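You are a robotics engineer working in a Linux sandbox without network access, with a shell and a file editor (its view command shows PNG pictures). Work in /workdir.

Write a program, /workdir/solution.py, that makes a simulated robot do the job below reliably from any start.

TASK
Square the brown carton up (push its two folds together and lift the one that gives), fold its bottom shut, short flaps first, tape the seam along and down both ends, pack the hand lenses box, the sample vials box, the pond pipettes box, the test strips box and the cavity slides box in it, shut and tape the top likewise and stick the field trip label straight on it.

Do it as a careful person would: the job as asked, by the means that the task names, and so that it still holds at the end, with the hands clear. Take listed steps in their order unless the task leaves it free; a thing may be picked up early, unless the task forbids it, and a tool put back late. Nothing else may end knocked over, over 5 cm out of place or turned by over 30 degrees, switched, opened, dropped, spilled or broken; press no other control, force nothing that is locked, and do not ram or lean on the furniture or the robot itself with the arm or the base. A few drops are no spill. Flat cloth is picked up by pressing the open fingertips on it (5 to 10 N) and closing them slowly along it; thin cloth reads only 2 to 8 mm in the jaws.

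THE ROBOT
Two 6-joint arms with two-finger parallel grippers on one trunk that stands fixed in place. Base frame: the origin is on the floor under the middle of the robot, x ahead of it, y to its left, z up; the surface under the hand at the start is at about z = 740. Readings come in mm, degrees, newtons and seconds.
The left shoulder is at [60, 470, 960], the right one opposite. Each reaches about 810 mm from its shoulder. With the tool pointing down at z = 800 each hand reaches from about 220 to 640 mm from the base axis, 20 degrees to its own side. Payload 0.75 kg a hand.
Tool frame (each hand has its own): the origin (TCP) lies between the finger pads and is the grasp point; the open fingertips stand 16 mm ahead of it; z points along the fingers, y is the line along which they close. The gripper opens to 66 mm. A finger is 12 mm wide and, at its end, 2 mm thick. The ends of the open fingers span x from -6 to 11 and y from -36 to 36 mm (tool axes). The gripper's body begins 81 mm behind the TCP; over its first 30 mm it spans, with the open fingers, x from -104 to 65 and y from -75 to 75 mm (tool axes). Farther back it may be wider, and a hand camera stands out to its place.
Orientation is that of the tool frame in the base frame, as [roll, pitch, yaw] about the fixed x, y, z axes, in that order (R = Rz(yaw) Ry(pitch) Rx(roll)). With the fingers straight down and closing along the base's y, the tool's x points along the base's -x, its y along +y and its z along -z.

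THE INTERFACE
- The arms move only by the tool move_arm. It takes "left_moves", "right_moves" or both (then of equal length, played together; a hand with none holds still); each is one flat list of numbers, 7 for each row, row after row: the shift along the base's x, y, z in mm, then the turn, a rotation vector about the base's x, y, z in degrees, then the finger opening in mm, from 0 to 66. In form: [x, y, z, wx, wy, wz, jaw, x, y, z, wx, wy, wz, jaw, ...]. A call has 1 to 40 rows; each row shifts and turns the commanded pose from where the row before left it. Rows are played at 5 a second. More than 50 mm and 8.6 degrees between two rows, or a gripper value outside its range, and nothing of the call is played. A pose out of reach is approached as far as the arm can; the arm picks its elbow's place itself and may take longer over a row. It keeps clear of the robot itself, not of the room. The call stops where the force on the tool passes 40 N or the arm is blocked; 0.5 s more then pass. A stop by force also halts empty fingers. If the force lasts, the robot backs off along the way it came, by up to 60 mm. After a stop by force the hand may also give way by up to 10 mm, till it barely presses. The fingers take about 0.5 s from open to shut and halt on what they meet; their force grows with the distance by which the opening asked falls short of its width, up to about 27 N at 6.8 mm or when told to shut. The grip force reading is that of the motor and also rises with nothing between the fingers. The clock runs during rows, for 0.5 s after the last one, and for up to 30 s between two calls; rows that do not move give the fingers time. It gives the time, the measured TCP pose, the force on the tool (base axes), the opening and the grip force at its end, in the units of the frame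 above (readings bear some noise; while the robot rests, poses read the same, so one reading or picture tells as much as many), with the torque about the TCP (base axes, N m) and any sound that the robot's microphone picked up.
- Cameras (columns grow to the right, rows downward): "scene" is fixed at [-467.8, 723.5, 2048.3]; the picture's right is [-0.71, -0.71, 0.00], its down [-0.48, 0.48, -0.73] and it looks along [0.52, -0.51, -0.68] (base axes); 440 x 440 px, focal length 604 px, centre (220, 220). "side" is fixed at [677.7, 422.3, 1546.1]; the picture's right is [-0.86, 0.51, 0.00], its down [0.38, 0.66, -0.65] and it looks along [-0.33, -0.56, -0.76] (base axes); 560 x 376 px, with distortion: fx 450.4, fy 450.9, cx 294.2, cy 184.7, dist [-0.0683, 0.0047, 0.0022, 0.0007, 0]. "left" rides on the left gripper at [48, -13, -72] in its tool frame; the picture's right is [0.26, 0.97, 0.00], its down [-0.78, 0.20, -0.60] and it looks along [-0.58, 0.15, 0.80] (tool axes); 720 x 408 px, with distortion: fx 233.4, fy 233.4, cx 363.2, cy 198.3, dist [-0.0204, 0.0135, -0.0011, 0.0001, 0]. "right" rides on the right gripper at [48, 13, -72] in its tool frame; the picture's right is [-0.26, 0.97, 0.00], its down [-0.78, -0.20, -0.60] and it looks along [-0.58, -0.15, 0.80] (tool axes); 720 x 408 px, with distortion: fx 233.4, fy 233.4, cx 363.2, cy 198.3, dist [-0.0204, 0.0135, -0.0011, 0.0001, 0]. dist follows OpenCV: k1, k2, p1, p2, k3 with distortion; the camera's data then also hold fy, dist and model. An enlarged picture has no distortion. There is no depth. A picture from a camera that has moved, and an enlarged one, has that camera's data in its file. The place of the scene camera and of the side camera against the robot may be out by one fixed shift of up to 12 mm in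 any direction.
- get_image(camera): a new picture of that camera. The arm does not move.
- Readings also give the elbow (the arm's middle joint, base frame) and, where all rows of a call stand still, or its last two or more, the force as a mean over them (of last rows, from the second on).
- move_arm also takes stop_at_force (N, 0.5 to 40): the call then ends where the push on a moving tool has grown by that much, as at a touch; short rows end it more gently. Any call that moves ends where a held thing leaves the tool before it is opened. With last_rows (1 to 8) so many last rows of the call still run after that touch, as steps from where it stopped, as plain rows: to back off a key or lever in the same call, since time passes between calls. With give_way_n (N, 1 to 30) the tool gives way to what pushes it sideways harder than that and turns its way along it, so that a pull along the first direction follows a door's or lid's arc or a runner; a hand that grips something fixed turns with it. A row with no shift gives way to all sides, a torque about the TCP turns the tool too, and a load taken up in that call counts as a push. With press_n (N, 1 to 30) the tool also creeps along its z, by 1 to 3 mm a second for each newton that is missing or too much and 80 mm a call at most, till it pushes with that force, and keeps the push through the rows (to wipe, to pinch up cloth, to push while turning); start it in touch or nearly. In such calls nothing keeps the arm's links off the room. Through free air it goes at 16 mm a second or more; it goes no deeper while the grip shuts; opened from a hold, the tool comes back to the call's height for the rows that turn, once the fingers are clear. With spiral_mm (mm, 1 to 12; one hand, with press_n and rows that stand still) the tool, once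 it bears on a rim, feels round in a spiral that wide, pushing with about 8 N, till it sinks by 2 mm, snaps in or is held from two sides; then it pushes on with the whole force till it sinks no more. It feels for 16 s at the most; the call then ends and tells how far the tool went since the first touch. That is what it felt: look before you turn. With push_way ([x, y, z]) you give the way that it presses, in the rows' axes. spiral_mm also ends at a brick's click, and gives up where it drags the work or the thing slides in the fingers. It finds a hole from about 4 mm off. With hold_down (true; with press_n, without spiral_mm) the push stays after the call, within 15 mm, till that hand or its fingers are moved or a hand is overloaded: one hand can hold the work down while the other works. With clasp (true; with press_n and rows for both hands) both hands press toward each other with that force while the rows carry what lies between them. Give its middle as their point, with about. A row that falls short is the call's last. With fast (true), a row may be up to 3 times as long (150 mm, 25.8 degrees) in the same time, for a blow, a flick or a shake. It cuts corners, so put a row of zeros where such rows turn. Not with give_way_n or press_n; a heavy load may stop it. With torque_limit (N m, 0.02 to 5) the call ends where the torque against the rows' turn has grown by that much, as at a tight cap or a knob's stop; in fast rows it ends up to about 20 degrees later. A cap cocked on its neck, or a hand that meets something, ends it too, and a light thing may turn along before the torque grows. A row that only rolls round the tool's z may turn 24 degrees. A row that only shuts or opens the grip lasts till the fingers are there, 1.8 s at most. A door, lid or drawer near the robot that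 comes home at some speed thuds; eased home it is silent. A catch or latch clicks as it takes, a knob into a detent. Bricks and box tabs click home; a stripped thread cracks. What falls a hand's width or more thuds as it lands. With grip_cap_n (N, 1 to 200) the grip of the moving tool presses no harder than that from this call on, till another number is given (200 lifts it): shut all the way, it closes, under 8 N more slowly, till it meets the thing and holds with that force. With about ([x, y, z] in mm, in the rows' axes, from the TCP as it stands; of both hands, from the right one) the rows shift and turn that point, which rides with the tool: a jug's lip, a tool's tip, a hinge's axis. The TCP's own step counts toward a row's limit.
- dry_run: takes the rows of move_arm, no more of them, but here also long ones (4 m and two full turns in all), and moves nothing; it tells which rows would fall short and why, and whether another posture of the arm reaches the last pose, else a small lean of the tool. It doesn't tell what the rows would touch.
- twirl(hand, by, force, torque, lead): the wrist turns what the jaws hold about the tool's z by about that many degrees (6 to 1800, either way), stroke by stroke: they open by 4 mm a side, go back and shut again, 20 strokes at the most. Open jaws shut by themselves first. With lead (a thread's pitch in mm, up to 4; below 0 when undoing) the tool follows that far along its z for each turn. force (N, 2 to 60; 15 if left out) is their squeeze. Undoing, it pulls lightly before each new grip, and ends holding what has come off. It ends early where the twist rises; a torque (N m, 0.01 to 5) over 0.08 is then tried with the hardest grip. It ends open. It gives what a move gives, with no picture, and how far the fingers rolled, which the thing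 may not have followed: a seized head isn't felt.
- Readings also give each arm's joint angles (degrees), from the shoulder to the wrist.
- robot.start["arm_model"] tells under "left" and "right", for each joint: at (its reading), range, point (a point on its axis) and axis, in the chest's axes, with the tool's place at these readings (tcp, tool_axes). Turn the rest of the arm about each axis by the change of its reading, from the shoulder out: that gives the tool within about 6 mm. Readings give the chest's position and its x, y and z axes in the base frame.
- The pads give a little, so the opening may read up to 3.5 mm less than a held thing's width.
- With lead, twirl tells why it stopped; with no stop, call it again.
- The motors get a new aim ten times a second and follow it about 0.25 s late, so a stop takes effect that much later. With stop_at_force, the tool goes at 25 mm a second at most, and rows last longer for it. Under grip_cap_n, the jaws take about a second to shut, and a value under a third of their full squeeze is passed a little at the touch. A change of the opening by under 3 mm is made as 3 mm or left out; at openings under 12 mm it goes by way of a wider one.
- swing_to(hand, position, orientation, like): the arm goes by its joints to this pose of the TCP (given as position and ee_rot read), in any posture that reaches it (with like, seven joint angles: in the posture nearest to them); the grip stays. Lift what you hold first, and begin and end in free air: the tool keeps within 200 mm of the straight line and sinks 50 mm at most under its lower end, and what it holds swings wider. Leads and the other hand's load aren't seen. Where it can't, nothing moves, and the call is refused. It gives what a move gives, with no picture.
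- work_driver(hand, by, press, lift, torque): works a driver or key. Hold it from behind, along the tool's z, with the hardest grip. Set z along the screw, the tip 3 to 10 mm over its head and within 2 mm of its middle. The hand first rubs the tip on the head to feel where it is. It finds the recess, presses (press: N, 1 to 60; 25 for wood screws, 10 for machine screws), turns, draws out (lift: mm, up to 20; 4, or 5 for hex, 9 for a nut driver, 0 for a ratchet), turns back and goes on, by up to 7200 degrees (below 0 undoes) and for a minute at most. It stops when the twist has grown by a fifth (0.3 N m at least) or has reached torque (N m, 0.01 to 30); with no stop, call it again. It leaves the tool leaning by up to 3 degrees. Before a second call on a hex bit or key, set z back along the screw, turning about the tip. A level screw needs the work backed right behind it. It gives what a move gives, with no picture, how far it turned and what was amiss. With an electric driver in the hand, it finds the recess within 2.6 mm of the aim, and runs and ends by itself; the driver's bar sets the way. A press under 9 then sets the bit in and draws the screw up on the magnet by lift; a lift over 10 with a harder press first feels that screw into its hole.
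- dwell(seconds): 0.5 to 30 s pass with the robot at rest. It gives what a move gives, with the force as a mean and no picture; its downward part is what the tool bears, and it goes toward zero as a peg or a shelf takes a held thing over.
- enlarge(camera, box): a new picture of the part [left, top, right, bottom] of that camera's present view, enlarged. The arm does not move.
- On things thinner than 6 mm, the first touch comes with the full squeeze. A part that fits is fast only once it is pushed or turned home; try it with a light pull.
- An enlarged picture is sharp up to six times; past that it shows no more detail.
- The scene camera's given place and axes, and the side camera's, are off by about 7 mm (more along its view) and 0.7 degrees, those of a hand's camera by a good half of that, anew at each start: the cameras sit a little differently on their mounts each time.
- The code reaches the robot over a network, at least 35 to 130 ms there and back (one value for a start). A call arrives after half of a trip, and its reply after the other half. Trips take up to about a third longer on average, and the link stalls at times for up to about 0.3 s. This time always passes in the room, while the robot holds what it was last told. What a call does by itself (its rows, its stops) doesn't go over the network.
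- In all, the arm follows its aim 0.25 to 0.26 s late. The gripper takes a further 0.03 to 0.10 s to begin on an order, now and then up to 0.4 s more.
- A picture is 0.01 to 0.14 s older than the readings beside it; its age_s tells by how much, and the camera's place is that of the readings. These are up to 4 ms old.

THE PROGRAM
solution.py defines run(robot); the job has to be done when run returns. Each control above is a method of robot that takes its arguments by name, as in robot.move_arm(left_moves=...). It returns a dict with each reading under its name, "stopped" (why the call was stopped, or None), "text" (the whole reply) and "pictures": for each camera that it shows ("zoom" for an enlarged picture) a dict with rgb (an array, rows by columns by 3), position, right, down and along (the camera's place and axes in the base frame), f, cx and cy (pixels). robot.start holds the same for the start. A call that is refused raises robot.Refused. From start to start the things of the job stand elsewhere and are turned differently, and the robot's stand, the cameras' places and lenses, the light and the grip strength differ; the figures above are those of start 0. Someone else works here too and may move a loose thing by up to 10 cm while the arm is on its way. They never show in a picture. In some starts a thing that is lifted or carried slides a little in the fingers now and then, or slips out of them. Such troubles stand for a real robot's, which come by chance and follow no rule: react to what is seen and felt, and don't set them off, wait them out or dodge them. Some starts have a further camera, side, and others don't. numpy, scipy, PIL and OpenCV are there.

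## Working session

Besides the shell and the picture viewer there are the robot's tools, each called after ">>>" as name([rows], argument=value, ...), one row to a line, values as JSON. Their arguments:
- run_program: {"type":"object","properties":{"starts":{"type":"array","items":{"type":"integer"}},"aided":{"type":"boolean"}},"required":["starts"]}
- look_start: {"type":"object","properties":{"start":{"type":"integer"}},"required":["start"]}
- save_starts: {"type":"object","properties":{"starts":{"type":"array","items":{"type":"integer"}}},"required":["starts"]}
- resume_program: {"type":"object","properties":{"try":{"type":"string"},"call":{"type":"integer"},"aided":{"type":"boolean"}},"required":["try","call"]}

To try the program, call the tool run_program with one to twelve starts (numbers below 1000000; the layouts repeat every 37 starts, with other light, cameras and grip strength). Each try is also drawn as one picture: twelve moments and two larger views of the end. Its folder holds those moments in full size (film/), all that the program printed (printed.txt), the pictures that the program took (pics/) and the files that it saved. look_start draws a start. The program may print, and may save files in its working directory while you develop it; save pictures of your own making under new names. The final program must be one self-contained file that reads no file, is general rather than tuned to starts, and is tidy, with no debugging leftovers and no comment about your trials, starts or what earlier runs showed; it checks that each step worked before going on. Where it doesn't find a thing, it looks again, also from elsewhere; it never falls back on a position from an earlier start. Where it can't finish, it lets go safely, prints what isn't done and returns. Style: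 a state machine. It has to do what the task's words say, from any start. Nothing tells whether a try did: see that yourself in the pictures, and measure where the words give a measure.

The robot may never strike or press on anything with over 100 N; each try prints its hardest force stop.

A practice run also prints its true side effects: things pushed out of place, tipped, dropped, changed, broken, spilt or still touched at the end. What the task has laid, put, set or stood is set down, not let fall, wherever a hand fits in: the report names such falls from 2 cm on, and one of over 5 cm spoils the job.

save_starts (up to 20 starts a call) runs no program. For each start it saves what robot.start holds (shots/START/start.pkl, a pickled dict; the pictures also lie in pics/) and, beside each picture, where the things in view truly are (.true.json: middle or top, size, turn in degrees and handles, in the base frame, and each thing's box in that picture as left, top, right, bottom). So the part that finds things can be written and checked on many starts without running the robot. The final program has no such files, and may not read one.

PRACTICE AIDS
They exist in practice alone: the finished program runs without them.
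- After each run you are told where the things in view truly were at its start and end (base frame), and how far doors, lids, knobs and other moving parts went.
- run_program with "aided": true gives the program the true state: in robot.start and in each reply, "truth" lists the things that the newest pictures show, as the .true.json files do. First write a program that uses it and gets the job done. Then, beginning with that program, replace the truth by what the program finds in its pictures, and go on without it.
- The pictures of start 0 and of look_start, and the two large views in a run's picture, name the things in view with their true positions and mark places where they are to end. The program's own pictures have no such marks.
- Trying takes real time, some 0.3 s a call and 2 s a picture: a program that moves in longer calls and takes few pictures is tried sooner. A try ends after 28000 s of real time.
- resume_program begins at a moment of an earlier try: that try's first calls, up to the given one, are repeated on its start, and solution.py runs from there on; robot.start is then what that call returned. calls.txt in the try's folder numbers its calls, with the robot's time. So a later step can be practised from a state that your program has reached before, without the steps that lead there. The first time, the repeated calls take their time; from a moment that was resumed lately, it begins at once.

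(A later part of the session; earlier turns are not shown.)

>>> run_program(starts=[11108,11109,11111,11113,11114,11116,11120,11121,11122,11123,11124,11125])

```text
start 11108: the program did not end by itself; ended at 60 s after 38 calls; force stops 0; side effects: none; picture: runs/169_start11108/film.png
truly, at the start (base frame, mm): brown carton middle [390.0, -133.0, 743.0], turned -90.0 degrees; hand lenses box middle [283.0, 62.0, 756.0], turned -134.0 degrees; brown carton inside top [350.0, -133.0, 815.0], turned -90.0 degrees; sample vials box middle [438.0, 75.0, 757.0], turned 179.0 degrees; pond pipettes box middle [421.0, 240.0, 754.0], turned -88.0 degrees; test strips box middle [286.0, 250.0, 753.0], turned -109.0 degrees; cavity slides box middle [590.0, 115.0, 751.0], turned 120.0 degrees; field trip label middle [598.0, -108.0, 815.0], turned -90.0 degrees; brown carton back wall middle [390.0, -273.0, 752.0], turned to 178.0 degrees (shut 90.0, open 0.0); brown carton back top flap middle [471.0, -273.0, 752.0], turned to 0.0 degrees (shut 90.0, open 0.0); brown carton right wall middle [390.0, -308.0, 746.0], turned to 2.0 degrees (shut 90.0, open 0.0); brown carton back bottom flap middle [309.0, -273.0, 752.0], turned to 0.0 degrees (shut 90.0, open 0.0); brown carton front top flap middle [471.0, -133.0, 743.0], turned to 0.0 degrees (shut 90.0, open 0.0); brown carton right bottom flap middle [313.0, -308.0, 746.0], turned to -0.0 degrees (shut 90.0, open 0.0); brown carton left top flap middle [467.0, -98.0, 750.0], turned to 0.0 degrees (shut 90.0, open 0.0); brown carton left wall middle [390.0, -98.0, 750.0], turned to 2.0 degrees (shut 90.0, open 0.0)
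truly, at the end (base frame, mm): brown carton middle [390.0, -133.0, 743.0], turned -90.0 degrees; hand lenses box middle [283.0, 62.0, 756.0], turned -134.0 degrees; brown carton inside top [350.0, -133.0, 815.0], turned -90.0 degrees; sample vials box middle [438.0, 75.0, 757.0], turned 179.0 degrees; pond pipettes box middle [421.0, 240.0, 754.0], turned -88.0 degrees; test strips box middle [286.0, 250.0, 753.0], turned -109.0 degrees; cavity slides box middle [590.0, 115.0, 751.0], turned 120.0 degrees; field trip label middle [598.0, -108.0, 815.0], turned -90.0 degrees; red tape gun middle [439.0, -519.0, 769.0], turned 10.0 degrees; brown carton right bottom flap middle [313.0, -308.0, 746.0], turned to -0.0 degrees (shut 90.0, open 0.0); brown carton right wall middle [390.0, -308.0, 746.0], turned to 2.0 degrees (shut 90.0, open 0.0); brown carton back bottom flap middle [309.0, -273.0, 752.0], turned to 0.0 degrees (shut 90.0, open 0.0); brown carton back wall middle [390.0, -273.0, 752.0], turned to 178.0 degrees (shut 90.0, open 0.0); brown carton right top flap middle [467.0, -308.0, 746.0], turned to -0.0 degrees (shut 90.0, open 0.0); brown carton back top flap middle [471.0, -273.0, 752.0], turned to 0.0 degrees (shut 90.0, open 0.0)
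truly, parts that move: brown carton back wall turns from 90 (shut) to 0 (open) degrees: 178 at the start, 178 to 178 on the way, 178 at the end; brown carton back top flap turns from 90 (shut) to 0 (open) degrees: 0 at the start, 0 to 0 on the way, 0 at the end; brown carton right wall turns from 90 (shut) to 0 (open) degrees: 2 at the start, 2 to 2 on the way, 2 at the end; brown carton back bottom flap turns from 90 (shut) to 0 (open) degrees: 0 at the start, 0 to 0 on the way, 0 at the end; brown carton front top flap turns from 90 (shut) to 0 (open) degrees: 0 at the start, 0 to 0 on the way, 0 at the end; brown carton right bottom flap turns from 90 (shut) to 0 (open) degrees: -0 at the start, -0 to -0 on the way, -0 at the end; brown carton left top flap turns from 90 (shut) to 0 (open) degrees: 0 at the start, 0 to 0 on the way, 0 at the end; brown carton left wall turns from 90 (shut) to 0 (open) degrees: 2 at the start, 2 to 2 on the way, 2 at the end

start 11109: the program ran to its end; ended at 1377 s after 818 calls; force stops 0; side effects: none; picture: runs/169_start11109/film.png
truly, at the start (base frame, mm): brown carton middle [371.0, -153.0, 743.0], turned -73.0 degrees; hand lenses box middle [351.0, 74.0, 756.0], turned -146.0 degrees; brown carton inside top [333.0, -164.0, 815.0], turned -73.0 degrees; sample vials box middle [476.0, 155.0, 757.0], turned -154.0 degrees; pond pipettes box middle [451.0, 321.0, 754.0], turned -28.0 degrees; test strips box middle [287.0, 205.0, 753.0], turned -30.0 degrees; cavity slides box middle [600.0, 100.0, 751.0], turned 0.0 degrees; field trip label middle [548.0, -73.0, 815.0], turned -93.0 degrees; brown carton left wall middle [361.0, -119.0, 750.0], turned to 2.0 degrees (shut 90.0, open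 0.0); brown carton left top flap middle [435.0, -97.0, 750.0], turned to 0.0 degrees (shut 90.0, open 0.0); brown carton front top flap middle [449.0, -129.0, 743.0], turned to 0.0 degrees (shut 90.0, open 0.0); brown carton left bottom flap middle [287.0, -141.0, 750.0], turned to 0.0 degrees (shut 90.0, open 0.0); brown carton front bottom flap middle [293.0, -176.0, 743.0], turned to 0.0 degrees (shut 90.0, open 0.0); brown carton back wall middle [412.0, -287.0, 752.0], turned to 178.0 degrees (shut 90.0, open 0.0); brown carton back top flap middle [490.0, -263.0, 752.0], turned to 0.0 degrees (shut 90.0, open 0.0); brown carton back bottom flap middle [334.0, -310.0, 752.0], turned to 0.0 degrees (shut 90.0, open 0.0)
truly, at the end (base frame, mm): brown carton middle [433.0, -147.0, 789.0], turned -91.0 degrees; hand lenses box middle [360.0, -104.0, 765.0], turned 179.0 degrees; brown carton inside top [362.0, -146.0, 749.0], turned -91.0 degrees; sample vials box middle [357.0, -179.0, 765.0], turned 179.0 degrees; pond pipettes box middle [355.0, -143.0, 794.0], turned 179.0 degrees; test strips box middle [344.0, -91.0, 794.0], turned 179.0 degrees; cavity slides box middle [342.0, -196.0, 794.0], turned 178.0 degrees; field trip label middle [394.0, -146.0, 837.0], turned -1.0 degrees; brown carton right top flap middle [359.0, -220.0, 831.0], turned to 89.8 degrees (shut 90.0, open 0.0); brown carton back top flap middle [326.0, -151.0, 834.0], turned to 90.1 degrees (shut 90.0, open 0.0); brown carton right wall middle [360.0, -255.0, 789.0], turned to 87.8 degrees (shut 90.0, open 0.0); brown carton back wall middle [290.0, -150.0, 789.0], turned to 92.2 degrees (shut 90.0, open 0.0); brown carton front top flap middle [398.0, -147.0, 834.0], turned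 to 90.2 degrees (shut 90.0, open 0.0); brown carton left top flap middle [364.0, -77.0, 831.0], turned to 89.8 degrees (shut 90.0, open 0.0); brown carton back bottom flap middle [326.0, -151.0, 743.0], turned to 90.0 degrees (shut 90.0, open 0.0); brown carton front bottom flap middle [398.0, -147.0, 743.0], turned to 90.0 degrees (shut 90.0, open 0.0)
truly, parts that move: brown carton left wall turns from 90 (shut) to 0 (open) degrees: 2 at the start, 2 to 135 on the way, 87.9 at the end; brown carton left top flap turns from 90 (shut) to 0 (open) degrees: 0 at the start, -59.5 to 108.5 on the way, 89.8 at the end; brown carton front top flap turns from 90 (shut) to 0 (open) degrees: 0 at the start, -97.5 to 90.2 on the way, 90.2 at the end; brown carton left bottom flap turns from 90 (shut) to 0 (open) degrees: 0 at the start, 0 to 108 on the way, 89.7 at the end; brown carton front bottom flap turns from 90 (shut) to 0 (open) degrees: 0 at the start, -3.6 to 90.4 on the way, 90 at the end; brown carton back wall turns from 90 (shut) to 0 (open) degrees: 178 at the start, 45 to 178 on the way, 92.2 at the end; brown carton back top flap turns from 90 (shut) to 0 (open) degrees: 0 at the start, -73.6 to 90.4 on the way, 90.1 at the end; brown carton back bottom flap turns from 90 (shut) to 0 (open) degrees: 0 at the start, -9.9 to 90.1 on the way, 90 at the end
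The job is done.

start 11111: the program ran to its end; ended at 1528 s after 958 calls; force stops 0; side effects: none; picture: runs/169_start11111/film.png
truly, at the start (base frame, mm): brown carton middle [405.0, -237.0, 743.0], turned -108.0 degrees; hand lenses box middle [427.0, 16.0, 756.0], turned 73.0 degrees; brown carton inside top [367.0, -225.0, 815.0], turned -108.0 degrees; sample vials box middle [528.0, 55.0, 757.0], turned 52.0 degrees; pond pipettes box middle [455.0, 187.0, 754.0], turned -109.0 degrees; test strips box middle [348.0, -28.0, 753.0], turned 92.0 degrees; cavity slides box middle [264.0, 0.0, 751.0], turned 113.0 degrees; field trip label middle [679.0, -133.0, 815.0], turned -61.0 degrees; brown carton left wall middle [416.0, -203.0, 750.0], turned to 2.0 degrees (shut 90.0, open 0.0); brown carton back wall middle [362.0, -370.0, 752.0], turned to 178.0 degrees (shut 90.0, open 0.0); brown carton front bottom flap middle [327.0, -212.0, 743.0], turned to 0.0 degrees (shut 90.0, open 0.0); brown carton left bottom flap middle [342.0, -180.0, 750.0], turned to 0.0 degrees (shut 90.0, open 0.0); brown carton front top flap middle [482.0, -261.0, 743.0], turned to 0.0 degrees (shut 90.0, open 0.0); brown carton left top flap middle [489.0, -227.0, 750.0], turned to 0.0 degrees (shut 90.0, open 0.0); brown carton back bottom flap middle [285.0, -345.0, 752.0], turned to 0.0 degrees (shut 90.0, open 0.0); brown carton back top flap middle [440.0, -395.0, 752.0], turned to 0.0 degrees (shut 90.0, open 0.0)
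truly, at the end (base frame, mm): brown carton middle [452.0, -165.0, 789.0], turned -96.0 degrees; hand lenses box middle [381.0, -119.0, 765.0], turned 173.0 degrees; brown carton inside top [381.0, -157.0, 749.0], turned -96.0 degrees; sample vials box middle [376.0, -187.0, 765.0], turned 172.0 degrees; pond pipettes box middle [373.0, -153.0, 795.0], turned 172.0 degrees; test strips box middle [369.0, -104.0, 794.0], turned 174.0 degrees; cavity slides box middle [356.0, -198.0, 794.0], turned 173.0 degrees; field trip label middle [413.0, -162.0, 836.0], turned -6.0 degrees; brown carton right top flap middle [371.0, -231.0, 831.0], turned to 89.9 degrees (shut 90.0, open 0.0); brown carton right wall middle [369.0, -266.0, 789.0], turned to 87.2 degrees (shut 90.0, open 0.0); red tape gun middle [474.0, -636.0, 769.0], turned 15.0 degrees; brown carton back top flap middle [344.0, -160.0, 834.0], turned to 90.2 degrees (shut 90.0, open 0.0); brown carton front top flap middle [416.0, -161.0, 834.0], turned to 90.3 degrees (shut 90.0, open 0.0); brown carton back wall middle [309.0, -156.0, 789.0], turned to 92.8 degrees (shut 90.0, open 0.0)
truly, parts that move: brown carton left wall turns from 90 (shut) to 0 (open) degrees: 2 at the start, 2 to 135 on the way, 87.2 at the end; brown carton back wall turns from 90 (shut) to 0 (open) degrees: 178 at the start, 45 to 178 on the way, 92.8 at the end; brown carton front bottom flap turns from 90 (shut) to 0 (open) degrees: 0 at the start, -3.3 to 90.3 on the way, 90 at the end; brown carton left bottom flap turns from 90 (shut) to 0 (open) degrees: 0 at the start, 0 to 105 on the way, 89.7 at the end; brown carton front top flap turns from 90 (shut) to 0 (open) degrees: 0 at the start, -97.5 to 90.3 on the way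, 90.3 at the end; brown carton left top flap turns from 90 (shut) to 0 (open) degrees: 0 at the start, -60.4 to 108.9 on the way, 89.9 at the end; brown carton back bottom flap turns from 90 (shut) to 0 (open) degrees: 0 at the start, -8.7 to 90 on the way, 90 at the end; brown carton back top flap turns from 90 (shut) to 0 (open) degrees: 0 at the start, -74.5 to 90.3 on the way, 90.2 at the end
splay_flaps: the left arm cannot reach [ 342. -143.  953.]
The job is done.

start 11113: the program ran to its end; ended at 1476 s after 873 calls; force stops 0; side effects: none; picture: runs/169_start11113/film.png
truly, at the start (base frame, mm): brown carton middle [389.0, -190.0, 743.0], turned -106.0 degrees; hand lenses box middle [329.0, 5.0, 756.0], turned -76.0 degrees; brown carton inside top [351.0, -179.0, 815.0], turned -106.0 degrees; sample vials box middle [505.0, 170.0, 757.0], turned -164.0 degrees; pond pipettes box middle [325.0, 234.0, 754.0], turned 23.0 degrees; test strips box middle [246.0, 144.0, 753.0], turned 14.0 degrees; cavity slides box middle [538.0, 14.0, 751.0], turned -99.0 degrees; field trip label middle [600.0, -123.0, 815.0], turned -90.0 degrees; brown carton back wall middle [350.0, -324.0, 752.0], turned to 178.0 degrees (shut 90.0, open 0.0); brown carton back bottom flap middle [272.0, -301.0, 752.0], turned to 0.0 degrees (shut 90.0, open 0.0); brown carton left wall middle [399.0, -156.0, 750.0], turned to 2.0 degrees (shut 90.0, open 0.0); brown carton front bottom flap middle [311.0, -167.0, 743.0], turned to 0.0 degrees (shut 90.0, open 0.0); brown carton left bottom flap middle [324.0, -134.0, 750.0], turned to 0.0 degrees (shut 90.0, open 0.0); brown carton back top flap middle [428.0, -347.0, 752.0], turned to 0.0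 degrees (shut 90.0, open 0.0); brown carton front top flap middle [467.0, -212.0, 743.0], turned to 0.0 degrees (shut 90.0, open 0.0); brown carton left top flap middle [473.0, -177.0, 750.0], turned to 0.0 degrees (shut 90.0, open 0.0)
truly, at the end (base frame, mm): brown carton middle [439.0, -153.0, 789.0], turned -93.0 degrees; brown carton inside top [368.0, -149.0, 749.0], turned -93.0 degrees; sample vials box middle [367.0, -178.0, 765.0], turned 176.0 degrees; pond pipettes box middle [362.0, -150.0, 795.0], turned -179.0 degrees; test strips box middle [357.0, -93.0, 794.0], turned -179.0 degrees; cavity slides box middle [349.0, -190.0, 794.0], turned 175.0 degrees; field trip label middle [401.0, -153.0, 836.0], turned -4.0 degrees; red tape gun middle [429.0, -618.0, 769.0], turned -1.0 degrees; brown carton right top flap middle [362.0, -223.0, 831.0], turned to 89.9 degrees (shut 90.0, open 0.0); brown carton right wall middle [361.0, -258.0, 789.0], turned to 88.0 degrees (shut 90.0, open 0.0); brown carton back top flap middle [331.0, -152.0, 834.0], turned to 90.2 degrees (shut 90.0, open 0.0); brown carton front top flap middle [404.0, -151.0, 834.0], turned to 90.2 degrees (shut 90.0, open 0.0); brown carton right bottom flap middle [362.0, -223.0, 747.0], turned to 89.7 degrees (shut 90.0, open 0.0)
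truly, parts that move: brown carton back wall turns from 90 (shut) to 0 (open) degrees: 178 at the start, 45 to 178 on the way, 92 at the end; brown carton back bottom flap turns from 90 (shut) to 0 (open) degrees: 0 at the start, -9.1 to 90.1 on the way, 90 at the end; brown carton left wall turns from 90 (shut) to 0 (open) degrees: 2 at the start, 2 to 135 on the way, 88 at the end; brown carton front bottom flap turns from 90 (shut) to 0 (open) degrees: 0 at the start, -3.7 to 90.4 on the way, 90 at the end; brown carton left bottom flap turns from 90 (shut) to 0 (open) degrees: 0 at the start, 0 to 105.8 on the way, 89.7 at the end; brown carton back top flap turns from 90 (shut) to 0 (open) degrees: 0 at the start, -74.2 to 90.4 on the way, 90.2 at the end; brown carton front top flap turns from 90 (shut) to 0 (open) degrees: 0 at the start, -101.6 to 90.2 on the way, 90.2 at the end; brown carton left top flap turns from 90 (shut) to 0 (open) degrees: 0 at the start, -59.6 to 109 on the way, 89.9 at the end
pack_boxes: the pond pipettes box is not in the jaws
The job is done.

start 11114: the program ran to its end; ended at 1448 s after 838 calls; force stops 0; side effects: none; picture: runs/169_start11114/film.png
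truly, at the start (base frame, mm): brown carton middle [336.0, -183.0, 743.0], turned -87.0 degrees; hand lenses box middle [561.0, 188.0, 756.0], turned 69.0 degrees; brown carton inside top [297.0, -185.0, 815.0], turned -87.0 degrees; sample vials box middle [441.0, 94.0, 757.0], turned -130.0 degrees; pond pipettes box middle [420.0, 205.0, 754.0], turned -37.0 degrees; test strips box middle [276.0, 224.0, 753.0], turned 71.0 degrees; cavity slides box middle [327.0, 83.0, 751.0], turned -161.0 degrees; field trip label middle [647.0, -103.0, 815.0], turned -77.0 degrees; brown carton left wall middle [334.0, -148.0, 750.0], turned to 2.0 degrees (shut 90.0, open 0.0); brown carton back wall middle [345.0, -323.0, 752.0], turned to 178.0 degrees (shut 90.0, open 0.0); brown carton front top flap middle [417.0, -178.0, 743.0], turned to 0.0 degrees (shut 90.0, open 0.0); brown carton left top flap middle [411.0, -143.0, 750.0], turned to 0.0 degrees (shut 90.0, open 0.0); brown carton front bottom flap middle [255.0, -188.0, 743.0], turned to 0.0 degrees (shut 90.0, open 0.0); brown carton left bottom flap middle [257.0, -153.0, 750.0], turned to 0.0 degrees (shut 90.0, open 0.0); brown carton back top flap middle [426.0, -318.0, 752.0], turned to 0.0 degrees (shut 90.0, open 0.0); brown carton back bottom flap middle [264.0, -328.0, 752.0], turned to 0.0 degrees (shut 90.0, open 0.0)
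truly, at the end (base frame, mm): brown carton middle [425.0, -163.0, 789.0], turned -93.0 degrees; hand lenses box middle [355.0, -127.0, 764.0], turned 178.0 degrees; brown carton inside top [353.0, -159.0, 749.0], turned -93.0 degrees; sample vials box middle [351.0, -196.0, 765.0], turned 178.0 degrees; pond pipettes box middle [352.0, -165.0, 796.0], turned -4.0 degrees; test strips box middle [339.0, -109.0, 794.0], turned 178.0 degrees; cavity slides box middle [334.0, -214.0, 794.0], turned 178.0 degrees; field trip label middle [384.0, -162.0, 837.0], turned -2.0 degrees; brown carton right top flap middle [348.0, -233.0, 831.0], turned to 89.8 degrees (shut 90.0, open 0.0); brown carton right wall middle [348.0, -269.0, 789.0], turned to 87.2 degrees (shut 90.0, open 0.0); red tape gun middle [481.0, -545.0, 769.0], turned 2.0 degrees; brown carton back top flap middle [317.0, -164.0, 834.0], turned to 90.1 degrees (shut 90.0, open 0.0); brown carton front top flap middle [389.0, -161.0, 835.0], turned to 90.1 degrees (shut 90.0, open 0.0); brown carton back wall middle [281.0, -162.0, 789.0], turned to 92.8 degrees (shut 90.0, open 0.0)
truly, parts that move: brown carton left wall turns from 90 (shut) to 0 (open) degrees: 2 at the start, 2 to 135 on the way, 87.2 at the end; brown carton back wall turns from 90 (shut) to 0 (open) degrees: 178 at the start, 45 to 178 on the way, 92.8 at the end; brown carton front top flap turns from 90 (shut) to 0 (open) degrees: 0 at the start, -95.2 to 90.1 on the way, 90.1 at the end; brown carton left top flap turns from 90 (shut) to 0 (open) degrees: 0 at the start, -56.1 to 109.3 on the way, 89.7 at the end; brown carton front bottom flap turns from 90 (shut) to 0 (open) degrees: 0 at the start, -5.3 to 90.4 on the way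, 90 at the end; brown carton left bottom flap turns from 90 (shut) to 0 (open) degrees: 0 at the start, -1.9 to 106.5 on the way, 89.7 at the end; brown carton back top flap turns from 90 (shut) to 0 (open) degrees: 0 at the start, -58.8 to 90.3 on the way, 90.1 at the end; brown carton back bottom flap turns from 90 (shut) to 0 (open) degrees: 0 at the start, -8.2 to 90 on the way, 90 at the end
pack_boxes: the sample vials box is not in the jaws
The job is done.

start 11116: the program ran to its end; ended at 1478 s after 860 calls; force stops 0; side effects: none; picture: runs/169_start11116/film.png
truly, at the start (base frame, mm): brown carton middle [469.0, -143.0, 743.0], turned -76.0 degrees; hand lenses box middle [455.0, 66.0, 756.0], turned 73.0 degrees; brown carton inside top [431.0, -153.0, 815.0], turned -76.0 degrees; sample vials box middle [407.0, 191.0, 757.0], turned -102.0 degrees; pond pipettes box middle [648.0, 90.0, 754.0], turned -134.0 degrees; test strips box middle [357.0, 71.0, 753.0], turned -47.0 degrees; cavity slides box middle [529.0, 150.0, 751.0], turned 174.0 degrees; field trip label middle [663.0, -109.0, 815.0], turned -89.0 degrees; brown carton left bottom flap middle [385.0, -129.0, 750.0], turned to 0.0 degrees (shut 90.0, open 0.0); brown carton front bottom flap middle [390.0, -164.0, 743.0], turned to 0.0 degrees (shut 90.0, open 0.0); brown carton left wall middle [460.0, -109.0, 750.0], turned to 2.0 degrees (shut 90.0, open 0.0); brown carton back bottom flap middle [425.0, -299.0, 752.0], turned to 0.0 degrees (shut 90.0, open 0.0); brown carton back wall middle [504.0, -279.0, 752.0], turned to 178.0 degrees (shut 90.0, open 0.0); brown carton right bottom flap middle [438.0, -332.0, 746.0], turned to -0.0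 degrees (shut 90.0, open 0.0); brown carton left top flap middle [535.0, -90.0, 750.0], turned to 0.0 degrees (shut 90.0, open 0.0); brown carton front top flap middle [548.0, -123.0, 743.0], turned to 0.0 degrees (shut 90.0, open 0.0)
truly, at the end (base frame, mm): brown carton middle [429.0, -171.0, 789.0], turned -92.0 degrees; hand lenses box middle [362.0, -128.0, 765.0], turned 177.0 degrees; brown carton inside top [357.0, -168.0, 749.0], turned -92.0 degrees; sample vials box middle [356.0, -195.0, 765.0], turned 177.0 degrees; pond pipettes box middle [352.0, -163.0, 794.0], turned -4.0 degrees; test strips box middle [346.0, -114.0, 794.0], turned -2.0 degrees; cavity slides box middle [337.0, -212.0, 794.0], turned 177.0 degrees; field trip label middle [389.0, -168.0, 837.0], turned -3.0 degrees; brown carton right top flap middle [353.0, -241.0, 831.0], turned to 89.8 degrees (shut 90.0, open 0.0); brown carton right wall middle [352.0, -277.0, 789.0], turned to 88.8 degrees (shut 90.0, open 0.0); red tape gun middle [534.0, -521.0, 769.0], turned 11.0 degrees; brown carton back top flap middle [321.0, -170.0, 834.0], turned to 90.1 degrees (shut 90.0, open 0.0); brown carton front top flap middle [393.0, -170.0, 835.0], turned to 90.0 degrees (shut 90.0, open 0.0); brown carton right bottom flap middle [353.0, -241.0, 747.0], turned to 89.7 degrees (shut 90.0, open 0.0); brown carton back wall middle [285.0, -168.0, 789.0], turned to 91.2 degrees (shut 90.0, open 0.0)
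truly, parts that move: brown carton left bottom flap turns from 90 (shut) to 0 (open) degrees: 0 at the start, 0 to 102.4 on the way, 89.7 at the end; brown carton front bottom flap turns from 90 (shut) to 0 (open) degrees: 0 at the start, -4.3 to 90.4 on the way, 90 at the end; brown carton left wall turns from 90 (shut) to 0 (open) degrees: 2 at the start, 2 to 135 on the way, 88.8 at the end; brown carton back bottom flap turns from 90 (shut) to 0 (open) degrees: 0 at the start, -6.8 to 90.2 on the way, 90 at the end; brown carton back wall turns from 90 (shut) to 0 (open) degrees: 178 at the start, 45 to 178 on the way, 91.2 at the end; brown carton right bottom flap turns from 90 (shut) to 0 (open) degrees: -0 at the start, -0 to 111.2 on the way, 89.7 at the end; brown carton left top flap turns from 90 (shut) to 0 (open) degrees: 0 at the start, -60.2 to 109.4 on the way, 89.8 at the end; brown carton front top flap turns from 90 (shut) to 0 (open) degrees: 0 at the start, -96.8 to 90 on the way, 90 at the end
The job is done.

start 11120: the program ran to its end; ended at 1376 s after 852 calls; force stops 0; side effects: none; picture: runs/169_start11120/film.png
truly, at the start (base frame, mm): brown carton middle [331.0, -160.0, 743.0], turned -66.0 degrees; hand lenses box middle [274.0, 91.0, 756.0], turned 119.0 degrees; brown carton inside top [295.0, -176.0, 815.0], turned -66.0 degrees; sample vials box middle [497.0, 127.0, 757.0], turned 102.0 degrees; pond pipettes box middle [317.0, 188.0, 754.0], turned -4.0 degrees; test strips box middle [247.0, 304.0, 753.0], turned 0.0 degrees; cavity slides box middle [407.0, 80.0, 751.0], turned -101.0 degrees; field trip label middle [603.0, -97.0, 815.0], turned -59.0 degrees; brown carton left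 wall middle [317.0, -128.0, 750.0], turned to 2.0 degrees (shut 90.0, open 0.0); brown carton left bottom flap middle [246.0, -159.0, 750.0], turned to 0.0 degrees (shut 90.0, open 0.0); brown carton left top flap middle [388.0, -97.0, 750.0], turned to 0.0 degrees (shut 90.0, open 0.0); brown carton front bottom flap middle [257.0, -193.0, 743.0], turned to 0.0 degrees (shut 90.0, open 0.0); brown carton front top flap middle [406.0, -127.0, 743.0], turned to 0.0 degrees (shut 90.0, open 0.0); brown carton back wall middle [388.0, -288.0, 752.0], turned to 178.0 degrees (shut 90.0, open 0.0); brown carton back bottom flap middle [314.0, -321.0, 752.0], turned to 0.0 degrees (shut 90.0, open 0.0); brown carton back top flap middle [462.0, -255.0, 752.0], turned to 0.0 degrees (shut 90.0, open 0.0)
truly, at the end (base frame, mm): brown carton middle [431.0, -152.0, 789.0], turned -92.0 degrees; hand lenses box middle [364.0, -116.0, 764.0], turned 178.0 degrees; brown carton inside top [359.0, -150.0, 749.0], turned -92.0 degrees; sample vials box middle [362.0, -186.0, 765.0], turned 178.0 degrees; pond pipettes box middle [359.0, -150.0, 796.0], turned 175.0 degrees; test strips box middle [351.0, -102.0, 794.0], turned 178.0 degrees; cavity slides box middle [345.0, -205.0, 794.0], turned 178.0 degrees; field trip label middle [392.0, -153.0, 837.0], turned -2.0 degrees; red tape gun middle [353.0, -552.0, 769.0], turned 11.0 degrees; brown carton right top flap middle [355.0, -224.0, 831.0], turned to 89.8 degrees (shut 90.0, open 0.0); brown carton right wall middle [355.0, -259.0, 789.0], turned to 87.7 degrees (shut 90.0, open 0.0); brown carton back top flap middle [323.0, -154.0, 834.0], turned to 90.2 degrees (shut 90.0, open 0.0); brown carton front top flap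 middle [395.0, -151.0, 834.0], turned to 90.1 degrees (shut 90.0, open 0.0); carton leaflet middle [663.0, -450.0, 873.0], turned -83.0 degrees
truly, parts that move: brown carton left wall turns from 90 (shut) to 0 (open) degrees: 2 at the start, 2 to 135 on the way, 87.7 at the end; brown carton left bottom flap turns from 90 (shut) to 0 (open) degrees: 0 at the start, -0.4 to 103.2 on the way, 89.7 at the end; brown carton left top flap turns from 90 (shut) to 0 (open) degrees: 0 at the start, -60.2 to 109.1 on the way, 89.8 at the end; brown carton front bottom flap turns from 90 (shut) to 0 (open) degrees: 0 at the start, -4.7 to 90.4 on the way, 90 at the end; brown carton front top flap turns from 90 (shut) to 0 (open) degrees: 0 at the start, -96.3 to 90.1 on the way, 90.1 at the end; brown carton back wall turns from 90 (shut) to 0 (open) degrees: 178 at the start, 45 to 178 on the way, 92.3 at the end; brown carton back bottom flap turns from 90 (shut) to 0 (open) degrees: 0 at the start, -8.7 to 90 on the way, 90 at the end; brown carton back top flap turns from 90 (shut) to 0 (open) degrees: 0 at the start, -64 to 90.3 on the way, 90.2 at the end
The job is done.

start 11121: the program ran to its end; ended at 1361 s after 812 calls; force stops 0; side effects: none; picture: runs/169_start11121/film.png
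truly, at the start (base frame, mm): brown carton middle [363.0, -167.0, 743.0], turned -118.0 degrees; hand lenses box middle [294.0, 125.0, 756.0], turned 173.0 degrees; brown carton inside top [328.0, -148.0, 815.0], turned -118.0 degrees; sample vials box middle [587.0, 192.0, 757.0], turned 113.0 degrees; pond pipettes box middle [318.0, 249.0, 754.0], turned -74.0 degrees; test strips box middle [502.0, 106.0, 753.0], turned -4.0 degrees; cavity slides box middle [415.0, 109.0, 751.0], turned -78.0 degrees; field trip label middle [611.0, -61.0, 815.0], turned -94.0 degrees; brown carton left bottom flap middle [311.0, -100.0, 750.0], turned to 0.0 degrees (shut 90.0, open 0.0); brown carton front bottom flap middle [291.0, -129.0, 743.0], turned to 0.0 degrees (shut 90.0, open 0.0); brown carton left wall middle [379.0, -136.0, 750.0], turned to 2.0 degrees (shut 90.0, open 0.0); brown carton back bottom flap middle [226.0, -253.0, 752.0], turned to 0.0 degrees (shut 90.0, open 0.0); brown carton back wall middle [298.0, -291.0, 752.0], turned to 178.0 degrees (shut 90.0, open 0.0); brown carton left top flap middle [448.0, -172.0, 750.0], turned to 0.0 degrees (shut 90.0, open 0.0); brown carton front top flap middle [435.0, -205.0, 743.0], turned to 0.0 degrees (shut 90.0, open 0.0); brown carton right wall middle [281.0, -322.0, 746.0], turned to 2.0 degrees (shut 90.0, open 0.0)
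truly, at the end (base frame, mm): brown carton middle [425.0, -152.0, 789.0], turned -90.0 degrees; hand lenses box middle [351.0, -113.0, 765.0], turned 180.0 degrees; brown carton inside top [353.0, -152.0, 749.0], turned -90.0 degrees; sample vials box middle [352.0, -182.0, 765.0], turned 0.0 degrees; pond pipettes box middle [349.0, -152.0, 795.0], turned 179.0 degrees; test strips box middle [336.0, -100.0, 794.0], turned 180.0 degrees; cavity slides box middle [336.0, -202.0, 794.0], turned 180.0 degrees; field trip label middle [384.0, -153.0, 837.0], turned -1.0 degrees; brown carton right top flap middle [351.0, -225.0, 831.0], turned to 89.8 degrees (shut 90.0, open 0.0); brown carton back top flap middle [317.0, -157.0, 834.0], turned to 90.1 degrees (shut 90.0, open 0.0); brown carton right wall middle [352.0, -261.0, 789.0], turned to 87.9 degrees (shut 90.0, open 0.0); brown carton back wall middle [281.0, -156.0, 789.0], turned to 92.1 degrees (shut 90.0, open 0.0); brown carton front top flap middle [389.0, -152.0, 835.0], turned to 90.1 degrees (shut 90.0, open 0.0); brown carton left top flap middle [354.0, -83.0, 831.0], turned to 89.8 degrees (shut 90.0, open 0.0); brown carton back bottom flap middle [317.0, -157.0, 743.0], turned to 90.0 degrees (shut 90.0, open 0.0); brown carton front bottom flap middle [389.0, -152.0, 743.0], turned to 90.0 degrees (shut 90.0, open 0.0)
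truly, parts that move: brown carton left bottom flap turns from 90 (shut) to 0 (open) degrees: 0 at the start, -3.5 to 102.7 on the way, 89.7 at the end; brown carton front bottom flap turns from 90 (shut) to 0 (open) degrees: 0 at the start, -1.9 to 90.4 on the way, 90 at the end; brown carton left wall turns from 90 (shut) to 0 (open) degrees: 2 at the start, 2 to 135 on the way, 87.9 at the end; brown carton back bottom flap turns from 90 (shut) to 0 (open) degrees: 0 at the start, -8.8 to 90.1 on the way, 90 at the end; brown carton back wall turns from 90 (shut) to 0 (open) degrees: 178 at the start, 45 to 178 on the way, 92.1 at the end; brown carton left top flap turns from 90 (shut) to 0 (open) degrees: 0 at the start, -55 to 109.2 on the way, 89.8 at the end; brown carton front top flap turns from 90 (shut) to 0 (open) degrees: 0 at the start, -93.9 to 90.1 on the way, 90.1 at the end; brown carton right wall turns from 90 (shut) to 0 (open) degrees: 2 at the start, 2 to 135 on the way, 87.9 at the end
The job is done.

start 11122: the simulator could not run this start; take another

start 11123: the program ran to its end; ended at 1340 s after 828 calls; force stops 0; side effects: none; picture: runs/169_start11123/film.png
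truly, at the start (base frame, mm): brown carton middle [355.0, -166.0, 743.0], turned -62.0 degrees; hand lenses box middle [252.0, 51.0, 756.0], turned 36.0 degrees; brown carton inside top [320.0, -184.0, 815.0], turned -62.0 degrees; sample vials box middle [533.0, 204.0, 757.0], turned -11.0 degrees; pond pipettes box middle [386.0, 285.0, 754.0], turned -41.0 degrees; test strips box middle [253.0, 236.0, 753.0], turned 8.0 degrees; cavity slides box middle [357.0, 166.0, 751.0], turned 56.0 degrees; field trip label middle [591.0, 15.0, 815.0], turned -88.0 degrees; brown carton left wall middle [339.0, -134.0, 750.0], turned to 2.0 degrees (shut 90.0, open 0.0); brown carton back wall middle [420.0, -290.0, 752.0], turned to 178.0 degrees (shut 90.0, open 0.0); brown carton front bottom flap middle [283.0, -203.0, 743.0], turned to 0.0 degrees (shut 90.0, open 0.0); brown carton left bottom flap middle [270.0, -170.0, 750.0], turned to 0.0 degrees (shut 90.0, open 0.0); brown carton back bottom flap middle [348.0, -327.0, 752.0], turned to 0.0 degrees (shut 90.0, open 0.0); brown carton front top flap middle [427.0, -128.0, 743.0], turned to 0.0 degrees (shut 90.0, open 0.0); brown carton left top flap middle [407.0, -99.0, 750.0], turned to 0.0 degrees (shut 90.0, open 0.0); brown carton back top flap middle [492.0, -252.0, 752.0], turned to 0.0 degrees (shut 90.0, open 0.0)
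truly, at the end (base frame, mm): brown carton middle [456.0, -167.0, 789.0], turned -95.0 degrees; hand lenses box middle [391.0, -129.0, 764.0], turned 175.0 degrees; brown carton inside top [385.0, -161.0, 749.0], turned -95.0 degrees; sample vials box middle [387.0, -201.0, 765.0], turned 175.0 degrees; pond pipettes box middle [388.0, -168.0, 796.0], turned 173.0 degrees; test strips box middle [380.0, -114.0, 794.0], turned 175.0 degrees; cavity slides box middle [368.0, -219.0, 794.0], turned 174.0 degrees; field trip label middle [417.0, -166.0, 837.0], turned -6.0 degrees; red tape gun middle [431.0, -525.0, 769.0], turned 17.0 degrees; brown carton right top flap middle [377.0, -235.0, 831.0], turned to 90.0 degrees (shut 90.0, open 0.0); brown carton right wall middle [375.0, -270.0, 789.0], turned to 87.2 degrees (shut 90.0, open 0.0); brown carton back top flap middle [348.0, -164.0, 834.0], turned to 90.2 degrees (shut 90.0, open 0.0); brown carton front top flap middle [421.0, -164.0, 834.0], turned to 90.3 degrees (shut 90.0, open 0.0); brown carton back wall middle [313.0, -161.0, 789.0], turned to 92.8 degrees (shut 90.0, open 0.0)
truly, parts that move: brown carton left wall turns from 90 (shut) to 0 (open) degrees: 2 at the start, 2 to 135 on the way, 87.2 at the end; brown carton back wall turns from 90 (shut) to 0 (open) degrees: 178 at the start, 45 to 178 on the way, 92.8 at the end; brown carton front bottom flap turns from 90 (shut) to 0 (open) degrees: 0 at the start, -5.8 to 90.4 on the way, 90 at the end; brown carton left bottom flap turns from 90 (shut) to 0 (open) degrees: 0 at the start, 0 to 108.9 on the way, 89.7 at the end; brown carton back bottom flap turns from 90 (shut) to 0 (open) degrees: 0 at the start, -9.2 to 90.3 on the way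, 90 at the end; brown carton front top flap turns from 90 (shut) to 0 (open) degrees: 0 at the start, -102.3 to 90.3 on the way, 90.3 at the end; brown carton left top flap turns from 90 (shut) to 0 (open) degrees: 0 at the start, -60.1 to 109.1 on the way, 90 at the end; brown carton back top flap turns from 90 (shut) to 0 (open) degrees: 0 at the start, -74 to 90.4 on the way, 90.2 at the end
pack_boxes: the cavity slides box is not in the jaws
The job is done.

start 11124: the program ran to its end; ended at 1386 s after 850 calls; force stops 0; side effects: none; picture: runs/169_start11124/film.png
truly, at the start (base frame, mm): brown carton middle [365.0, -126.0, 743.0], turned -98.0 degrees; hand lenses box middle [345.0, 168.0, 756.0], turned -35.0 degrees; brown carton inside top [325.0, -121.0, 815.0], turned -98.0 degrees; sample vials box middle [367.0, 62.0, 758.0], turned 82.0 degrees; pond pipettes box middle [400.0, 298.0, 754.0], turned 165.0 degrees; test strips box middle [228.0, 116.0, 753.0], turned -122.0 degrees; cavity slides box middle [550.0, 163.0, 751.0], turned 166.0 degrees; field trip label middle [555.0, -47.0, 815.0], turned -96.0 degrees; brown carton back wall middle [344.0, -265.0, 752.0], turned to 178.0 degrees (shut 90.0, open 0.0); brown carton back top flap middle [425.0, -277.0, 752.0], turned to 0.0 degrees (shut 90.0, open 0.0); brown carton back bottom flap middle [264.0, -253.0, 752.0], turned to 0.0 degrees (shut 90.0, open 0.0); brown carton left wall middle [370.0, -92.0, 750.0], turned to 2.0 degrees (shut 90.0, open 0.0); brown carton right wall middle [339.0, -300.0, 746.0], turned to 2.0 degrees (shut 90.0, open 0.0); brown carton front top flap middle [445.0, -138.0, 743.0], turned to 0.0 degrees (shut 90.0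, open 0.0); brown carton left top flap middle [446.0, -103.0, 750.0], turned to 0.0 degrees (shut 90.0, open 0.0); brown carton right top flap middle [416.0, -311.0, 746.0], turned to -0.0 degrees (shut 90.0, open 0.0)
truly, at the end (base frame, mm): brown carton middle [432.0, -144.0, 789.0], turned -91.0 degrees; hand lenses box middle [367.0, -110.0, 764.0], turned 178.0 degrees; brown carton inside top [360.0, -144.0, 749.0], turned -91.0 degrees; sample vials box middle [361.0, -180.0, 765.0], turned 178.0 degrees; pond pipettes box middle [358.0, -159.0, 796.0], turned 178.0 degrees; test strips box middle [350.0, -97.0, 794.0], turned 176.0 degrees; cavity slides box middle [347.0, -202.0, 794.0], turned -1.0 degrees; field trip label middle [391.0, -146.0, 837.0], turned 0.0 degrees; red tape gun middle [382.0, -521.0, 769.0], turned 15.0 degrees; brown carton right top flap middle [358.0, -217.0, 831.0], turned to 89.8 degrees (shut 90.0, open 0.0); brown carton right wall middle [359.0, -253.0, 789.0], turned to 88.1 degrees (shut 90.0, open 0.0); brown carton back top flap middle [324.0, -148.0, 834.0], turned to 90.2 degrees (shut 90.0, open 0.0); brown carton front top flap middle [396.0, -144.0, 834.0], turned to 90.2 degrees (shut 90.0, open 0.0)
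truly, parts that move: brown carton back wall turns from 90 (shut) to 0 (open) degrees: 178 at the start, 45 to 178 on the way, 91.9 at the end; brown carton back top flap turns from 90 (shut) to 0 (open) degrees: 0 at the start, -74 to 90.4 on the way, 90.2 at the end; brown carton back bottom flap turns from 90 (shut) to 0 (open) degrees: 0 at the start, -10.2 to 90.1 on the way, 90 at the end; brown carton left wall turns from 90 (shut) to 0 (open) degrees: 2 at the start, 2 to 135 on the way, 88.1 at the end; brown carton right wall turns from 90 (shut) to 0 (open) degrees: 2 at the start, 2 to 135 on the way, 88.1 at the end; brown carton front top flap turns from 90 (shut) to 0 (open) degrees: 0 at the start, -99.3 to 90.2 on the way, 90.2 at the end; brown carton left top flap turns from 90 (shut) to 0 (open) degrees: 0 at the start, -59.9 to 109 on the way, 89.8 at the end; brown carton right top flap turns from 90 (shut) to 0 (open) degrees: -0 at the start, -80.2 to 110 on the way, 89.8 at the end
pack_boxes: the hand lenses box is not in the jaws
The job is done.

start 11125: the simulator could not run this start; take another
```

```bash
cd /workdir; ls runs | grep '^169'; ls -la runs/169_start11108; cat runs/169_start11108/printed.txt; tail -8 runs/169_start11108/calls.txt | cut -c1-250; free -m; df -h /workdir /tmp | cat; ps aux --sort=-%cpu | head -8 | cut -c1-200
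```

```text
169_start11108
169_start11109
169_start11111
169_start11113
169_start11114
169_start11116
169_start11120
169_start11121
169_start11122
169_start11123
169_start11124
169_start11125
total 1328
drwxr-xr-x   4 agent agent    4096 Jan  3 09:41 .
drwxr-xr-x 279 agent agent   12288 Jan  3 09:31 ..
-rw-r--r--   1 agent agent     721 Jan  1  1970 calls.txt
drwxr-xr-x   2 agent agent    4096 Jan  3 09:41 film
-rw-r--r--   1 agent agent 1185101 Jan  1  1970 film.png
drwxr-xr-x   2 agent agent    4096 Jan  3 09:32 pics
-rw-r--r--   1 agent agent       0 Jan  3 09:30 printed.txt
-rw-r--r--   1 agent agent  141014 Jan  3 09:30 solution.py
31 43.1 s move_arm
32 47.1 s move_arm
33 58.7 s enlarge
34 58.8 s enlarge
35 58.9 s enlarge
36 59.6 s enlarge
37 59.7 s enlarge
38 59.8 s enlarge
               total        used        free      shared  buff/cache   available
Mem:            3984         371        3565          13         305        3613
Swap:              0           0           0
Filesystem      Size  Used Avail Use% Mounted on
/dev/vda        252G   14G   68G  17% /
/dev/vda        252G   14G   68G  17% /
USER       PID %CPU %MEM    VSZ   RSS TTY      STAT START   TIME COMMAND
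root         1  1.2  0.3  65388 13284 ?        S<Ll 07:02   2:26 /process_api --firecracker-init --addr 0.0.0.0:2024 --max-ws-buffer-size 32768 --block-local-connections --log-vsock-port 5002 --contro
root        51  0.6  0.0      0     0 ?        S    07:02   1:13 [kswapd0]
root     10861  0.5  0.0      0     0 ?        I    09:43   0:10 [kdamond.0]
root      7536  0.1  0.0      0     0 ?        I    10:01   0:00 [kworker/1:0-cgroup_pidlist_destroy]
root     14274  0.1  0.0      0     0 ?        I    09:56   0:01 [kworker/0:1-cgroup_pidlist_destroy]
root     13982  0.0  0.0      0     0 ?        I    09:56   0:00 [kworker/1:3-events]
```

```bash
cd /workdir; cat runs/169_start11108/calls.txt | tr '\n' ';'; echo; head -60 runs/169_start11109/calls.txt | tr '\n' ';'; echo; ls -la --time-style=full-iso runs/169_start11108/pics | tail -8; for r in 11122 11125; do ls -la --time-style=full-iso runs/169_start$r; done; for r in runs/169_*; do echo $r $(stat -c %y $r/solution.py) $(stat -c %y $r/film.png 2>/dev/null); done; wc -l src/*.py
```

```text
1 3.0 s move_arm;2 3.0 s get_image;3 3.1 s get_image;4 6.3 s move_arm;5 6.4 s get_image;6 6.5 s get_image;7 10.4 s move_arm;8 10.5 s get_image;9 10.6 s get_image;10 14.3 s move_arm;11 14.4 s get_image;12 14.5 s get_image;13 18.5 s move_arm;14 18.5 s get_image;15 18.6 s get_image;16 21.2 s move_arm;17 21.3 s get_image;18 21.3 s get_image;19 24.4 s move_arm;20 24.5 s get_image;21 24.6 s get_image;22 28.1 s move_arm;23 28.2 s get_image;24 28.3 s get_image;25 31.5 s move_arm;26 31.6 s get_image;27 31.6 s get_image;28 33.8 s move_arm;29 33.9 s get_image;30 34.0 s get_image;31 43.1 s move_arm;32 47.1 s move_arm;33 58.7 s enlarge;34 58.8 s enlarge;35 58.9 s enlarge;36 59.6 s enlarge;37 59.7 s enlarge;38 59.8 s enlarge;
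1 3.6 s move_arm;2 3.7 s get_image;3 3.9 s get_image;4 7.1 s move_arm;5 7.2 s get_image;6 7.3 s get_image;7 11.4 s move_arm;8 11.4 s get_image;9 11.6 s get_image;10 15.4 s move_arm;11 15.5 s get_image;12 15.6 s get_image;13 19.6 s move_arm;14 19.7 s get_image;15 19.8 s get_image;16 22.5 s move_arm;17 22.6 s get_image;18 22.7 s get_image;19 25.7 s move_arm;20 25.8 s get_image;21 25.9 s get_image;22 29.6 s move_arm;23 29.7 s get_image;24 29.8 s get_image;25 33.0 s move_arm;26 33.1 s get_image;27 33.2 s get_image;28 35.5 s move_arm;29 35.5 s get_image;30 35.7 s get_image;31 45.3 s move_arm;32 49.3 s move_arm;33 49.4 s enlarge;34 49.8 s enlarge;35 50.1 s enlarge;36 51.2 s enlarge;37 51.6 s enlarge;38 52.0 s enlarge;39 56.3 s move_arm;40 56.6 s get_image;41 56.9 s enlarge;42 57.2 s enlarge;43 58.7 s move_arm;44 59.7 s move_arm;45 61.3 s move_arm;46 64.3 s move_arm;47 66.3 s move_arm;48 69.4 s move_arm;49 69.7 s get_image;50 71.3 s move_arm;51 72.3 s move_arm;52 74.4 s move_arm;53 76.2 s move_arm;54 77.8 s move_arm;55 78.3 s get_image;56 78.7 s enlarge;57 79.0 s enlarge;58 82.4 s move_arm;59 82.7 s get_image;60 83.0 s enlarge;
-rw-r--r-- 1 agent agent    195 1970-01-01 00:00:00.000000000 +0000 042_zoom.json
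-rw-r--r-- 1 agent agent 311925 1970-01-01 00:00:00.000000000 +0000 042_zoom.png
-rw-r--r-- 1 agent agent    196 1970-01-01 00:00:00.000000000 +0000 043_zoom.json
-rw-r--r-- 1 agent agent 352716 1970-01-01 00:00:00.000000000 +0000 043_zoom.png
-rw-r--r-- 1 agent agent    195 1970-01-01 00:00:00.000000000 +0000 044_zoom.json
-rw-r--r-- 1 agent agent 354557 1970-01-01 00:00:00.000000000 +0000 044_zoom.png
-rw-r--r-- 1 agent agent    195 1970-01-01 00:00:00.000000000 +0000 045_zoom.json
-rw-r--r-- 1 agent agent 348107 1970-01-01 00:00:00.000000000 +0000 045_zoom.png
total 164
drwxr-xr-x   4 agent agent   4096 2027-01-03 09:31:13.674747538 +0000 .
drwxr-xr-x 279 agent agent  12288 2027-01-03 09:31:13.142747515 +0000 ..
drwxr-xr-x   2 agent agent   4096 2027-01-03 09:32:30.442750776 +0000 .link
drwxr-xr-x   2 agent agent   4096 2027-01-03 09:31:45.975665985 +0000 pics
-rw-r--r--   1 agent agent      0 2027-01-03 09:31:13.510747531 +0000 printed.txt
-rw-r--r--   1 agent agent 141014 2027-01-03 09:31:13.171425512 +0000 solution.py
total 164
drwxr-xr-x   4 agent agent   4096 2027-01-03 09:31:12.918747506 +0000 .
drwxr-xr-x 279 agent agent  12288 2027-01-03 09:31:13.142747515 +0000 ..
drwxr-xr-x   2 agent agent   4096 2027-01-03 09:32:33.438750902 +0000 .link
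drwxr-xr-x   2 agent agent   4096 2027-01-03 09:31:43.455804533 +0000 pics
-rw-r--r--   1 agent agent      0 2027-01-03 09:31:12.822747502 +0000 printed.txt
-rw-r--r--   1 agent agent 141014 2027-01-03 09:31:12.477116145 +0000 solution.py
runs/169_start11108 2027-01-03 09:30:38.679354261 +0000 1970-01-01 00:00:00.000000000 +0000
runs/169_start11109 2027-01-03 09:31:12.691001208 +0000 1970-01-01 00:00:00.000000000 +0000
runs/169_start11111 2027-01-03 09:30:55.878835913 +0000 1970-01-01 00:00:00.000000000 +0000
runs/169_start11113 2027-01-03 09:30:55.168525175 +0000 1970-01-01 00:00:00.000000000 +0000
runs/169_start11114 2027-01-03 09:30:39.401629308 +0000 1970-01-01 00:00:00.000000000 +0000
runs/169_start11116 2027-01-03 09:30:38.619937668 +0000 1970-01-01 00:00:00.000000000 +0000
runs/169_start11120 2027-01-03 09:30:54.423333282 +0000 1970-01-01 00:00:00.000000000 +0000
runs/169_start11121 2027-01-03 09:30:54.797770910 +0000 1970-01-01 00:00:00.000000000 +0000
runs/169_start11122 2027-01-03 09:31:13.171425512 +0000
runs/169_start11123 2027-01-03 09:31:11.999520703 +0000 1970-01-01 00:00:00.000000000 +0000
runs/169_start11124 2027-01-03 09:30:39.868904672 +0000 1970-01-01 00:00:00.000000000 +0000
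runs/169_start11125 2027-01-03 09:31:12.477116145 +0000
   135 src/dev.py
   193 src/eyes.py
     7 src/head.py
  1109 src/job.py
   188 src/kin.py
     5 src/main.py
   105 src/model.py
   211 src/moves.py
   204 src/rig.py
   119 src/room.py
   219 src/shapes.py
   200 src/sight.py
   128 src/view.py
   156 src/worker.py
  2979 total
```

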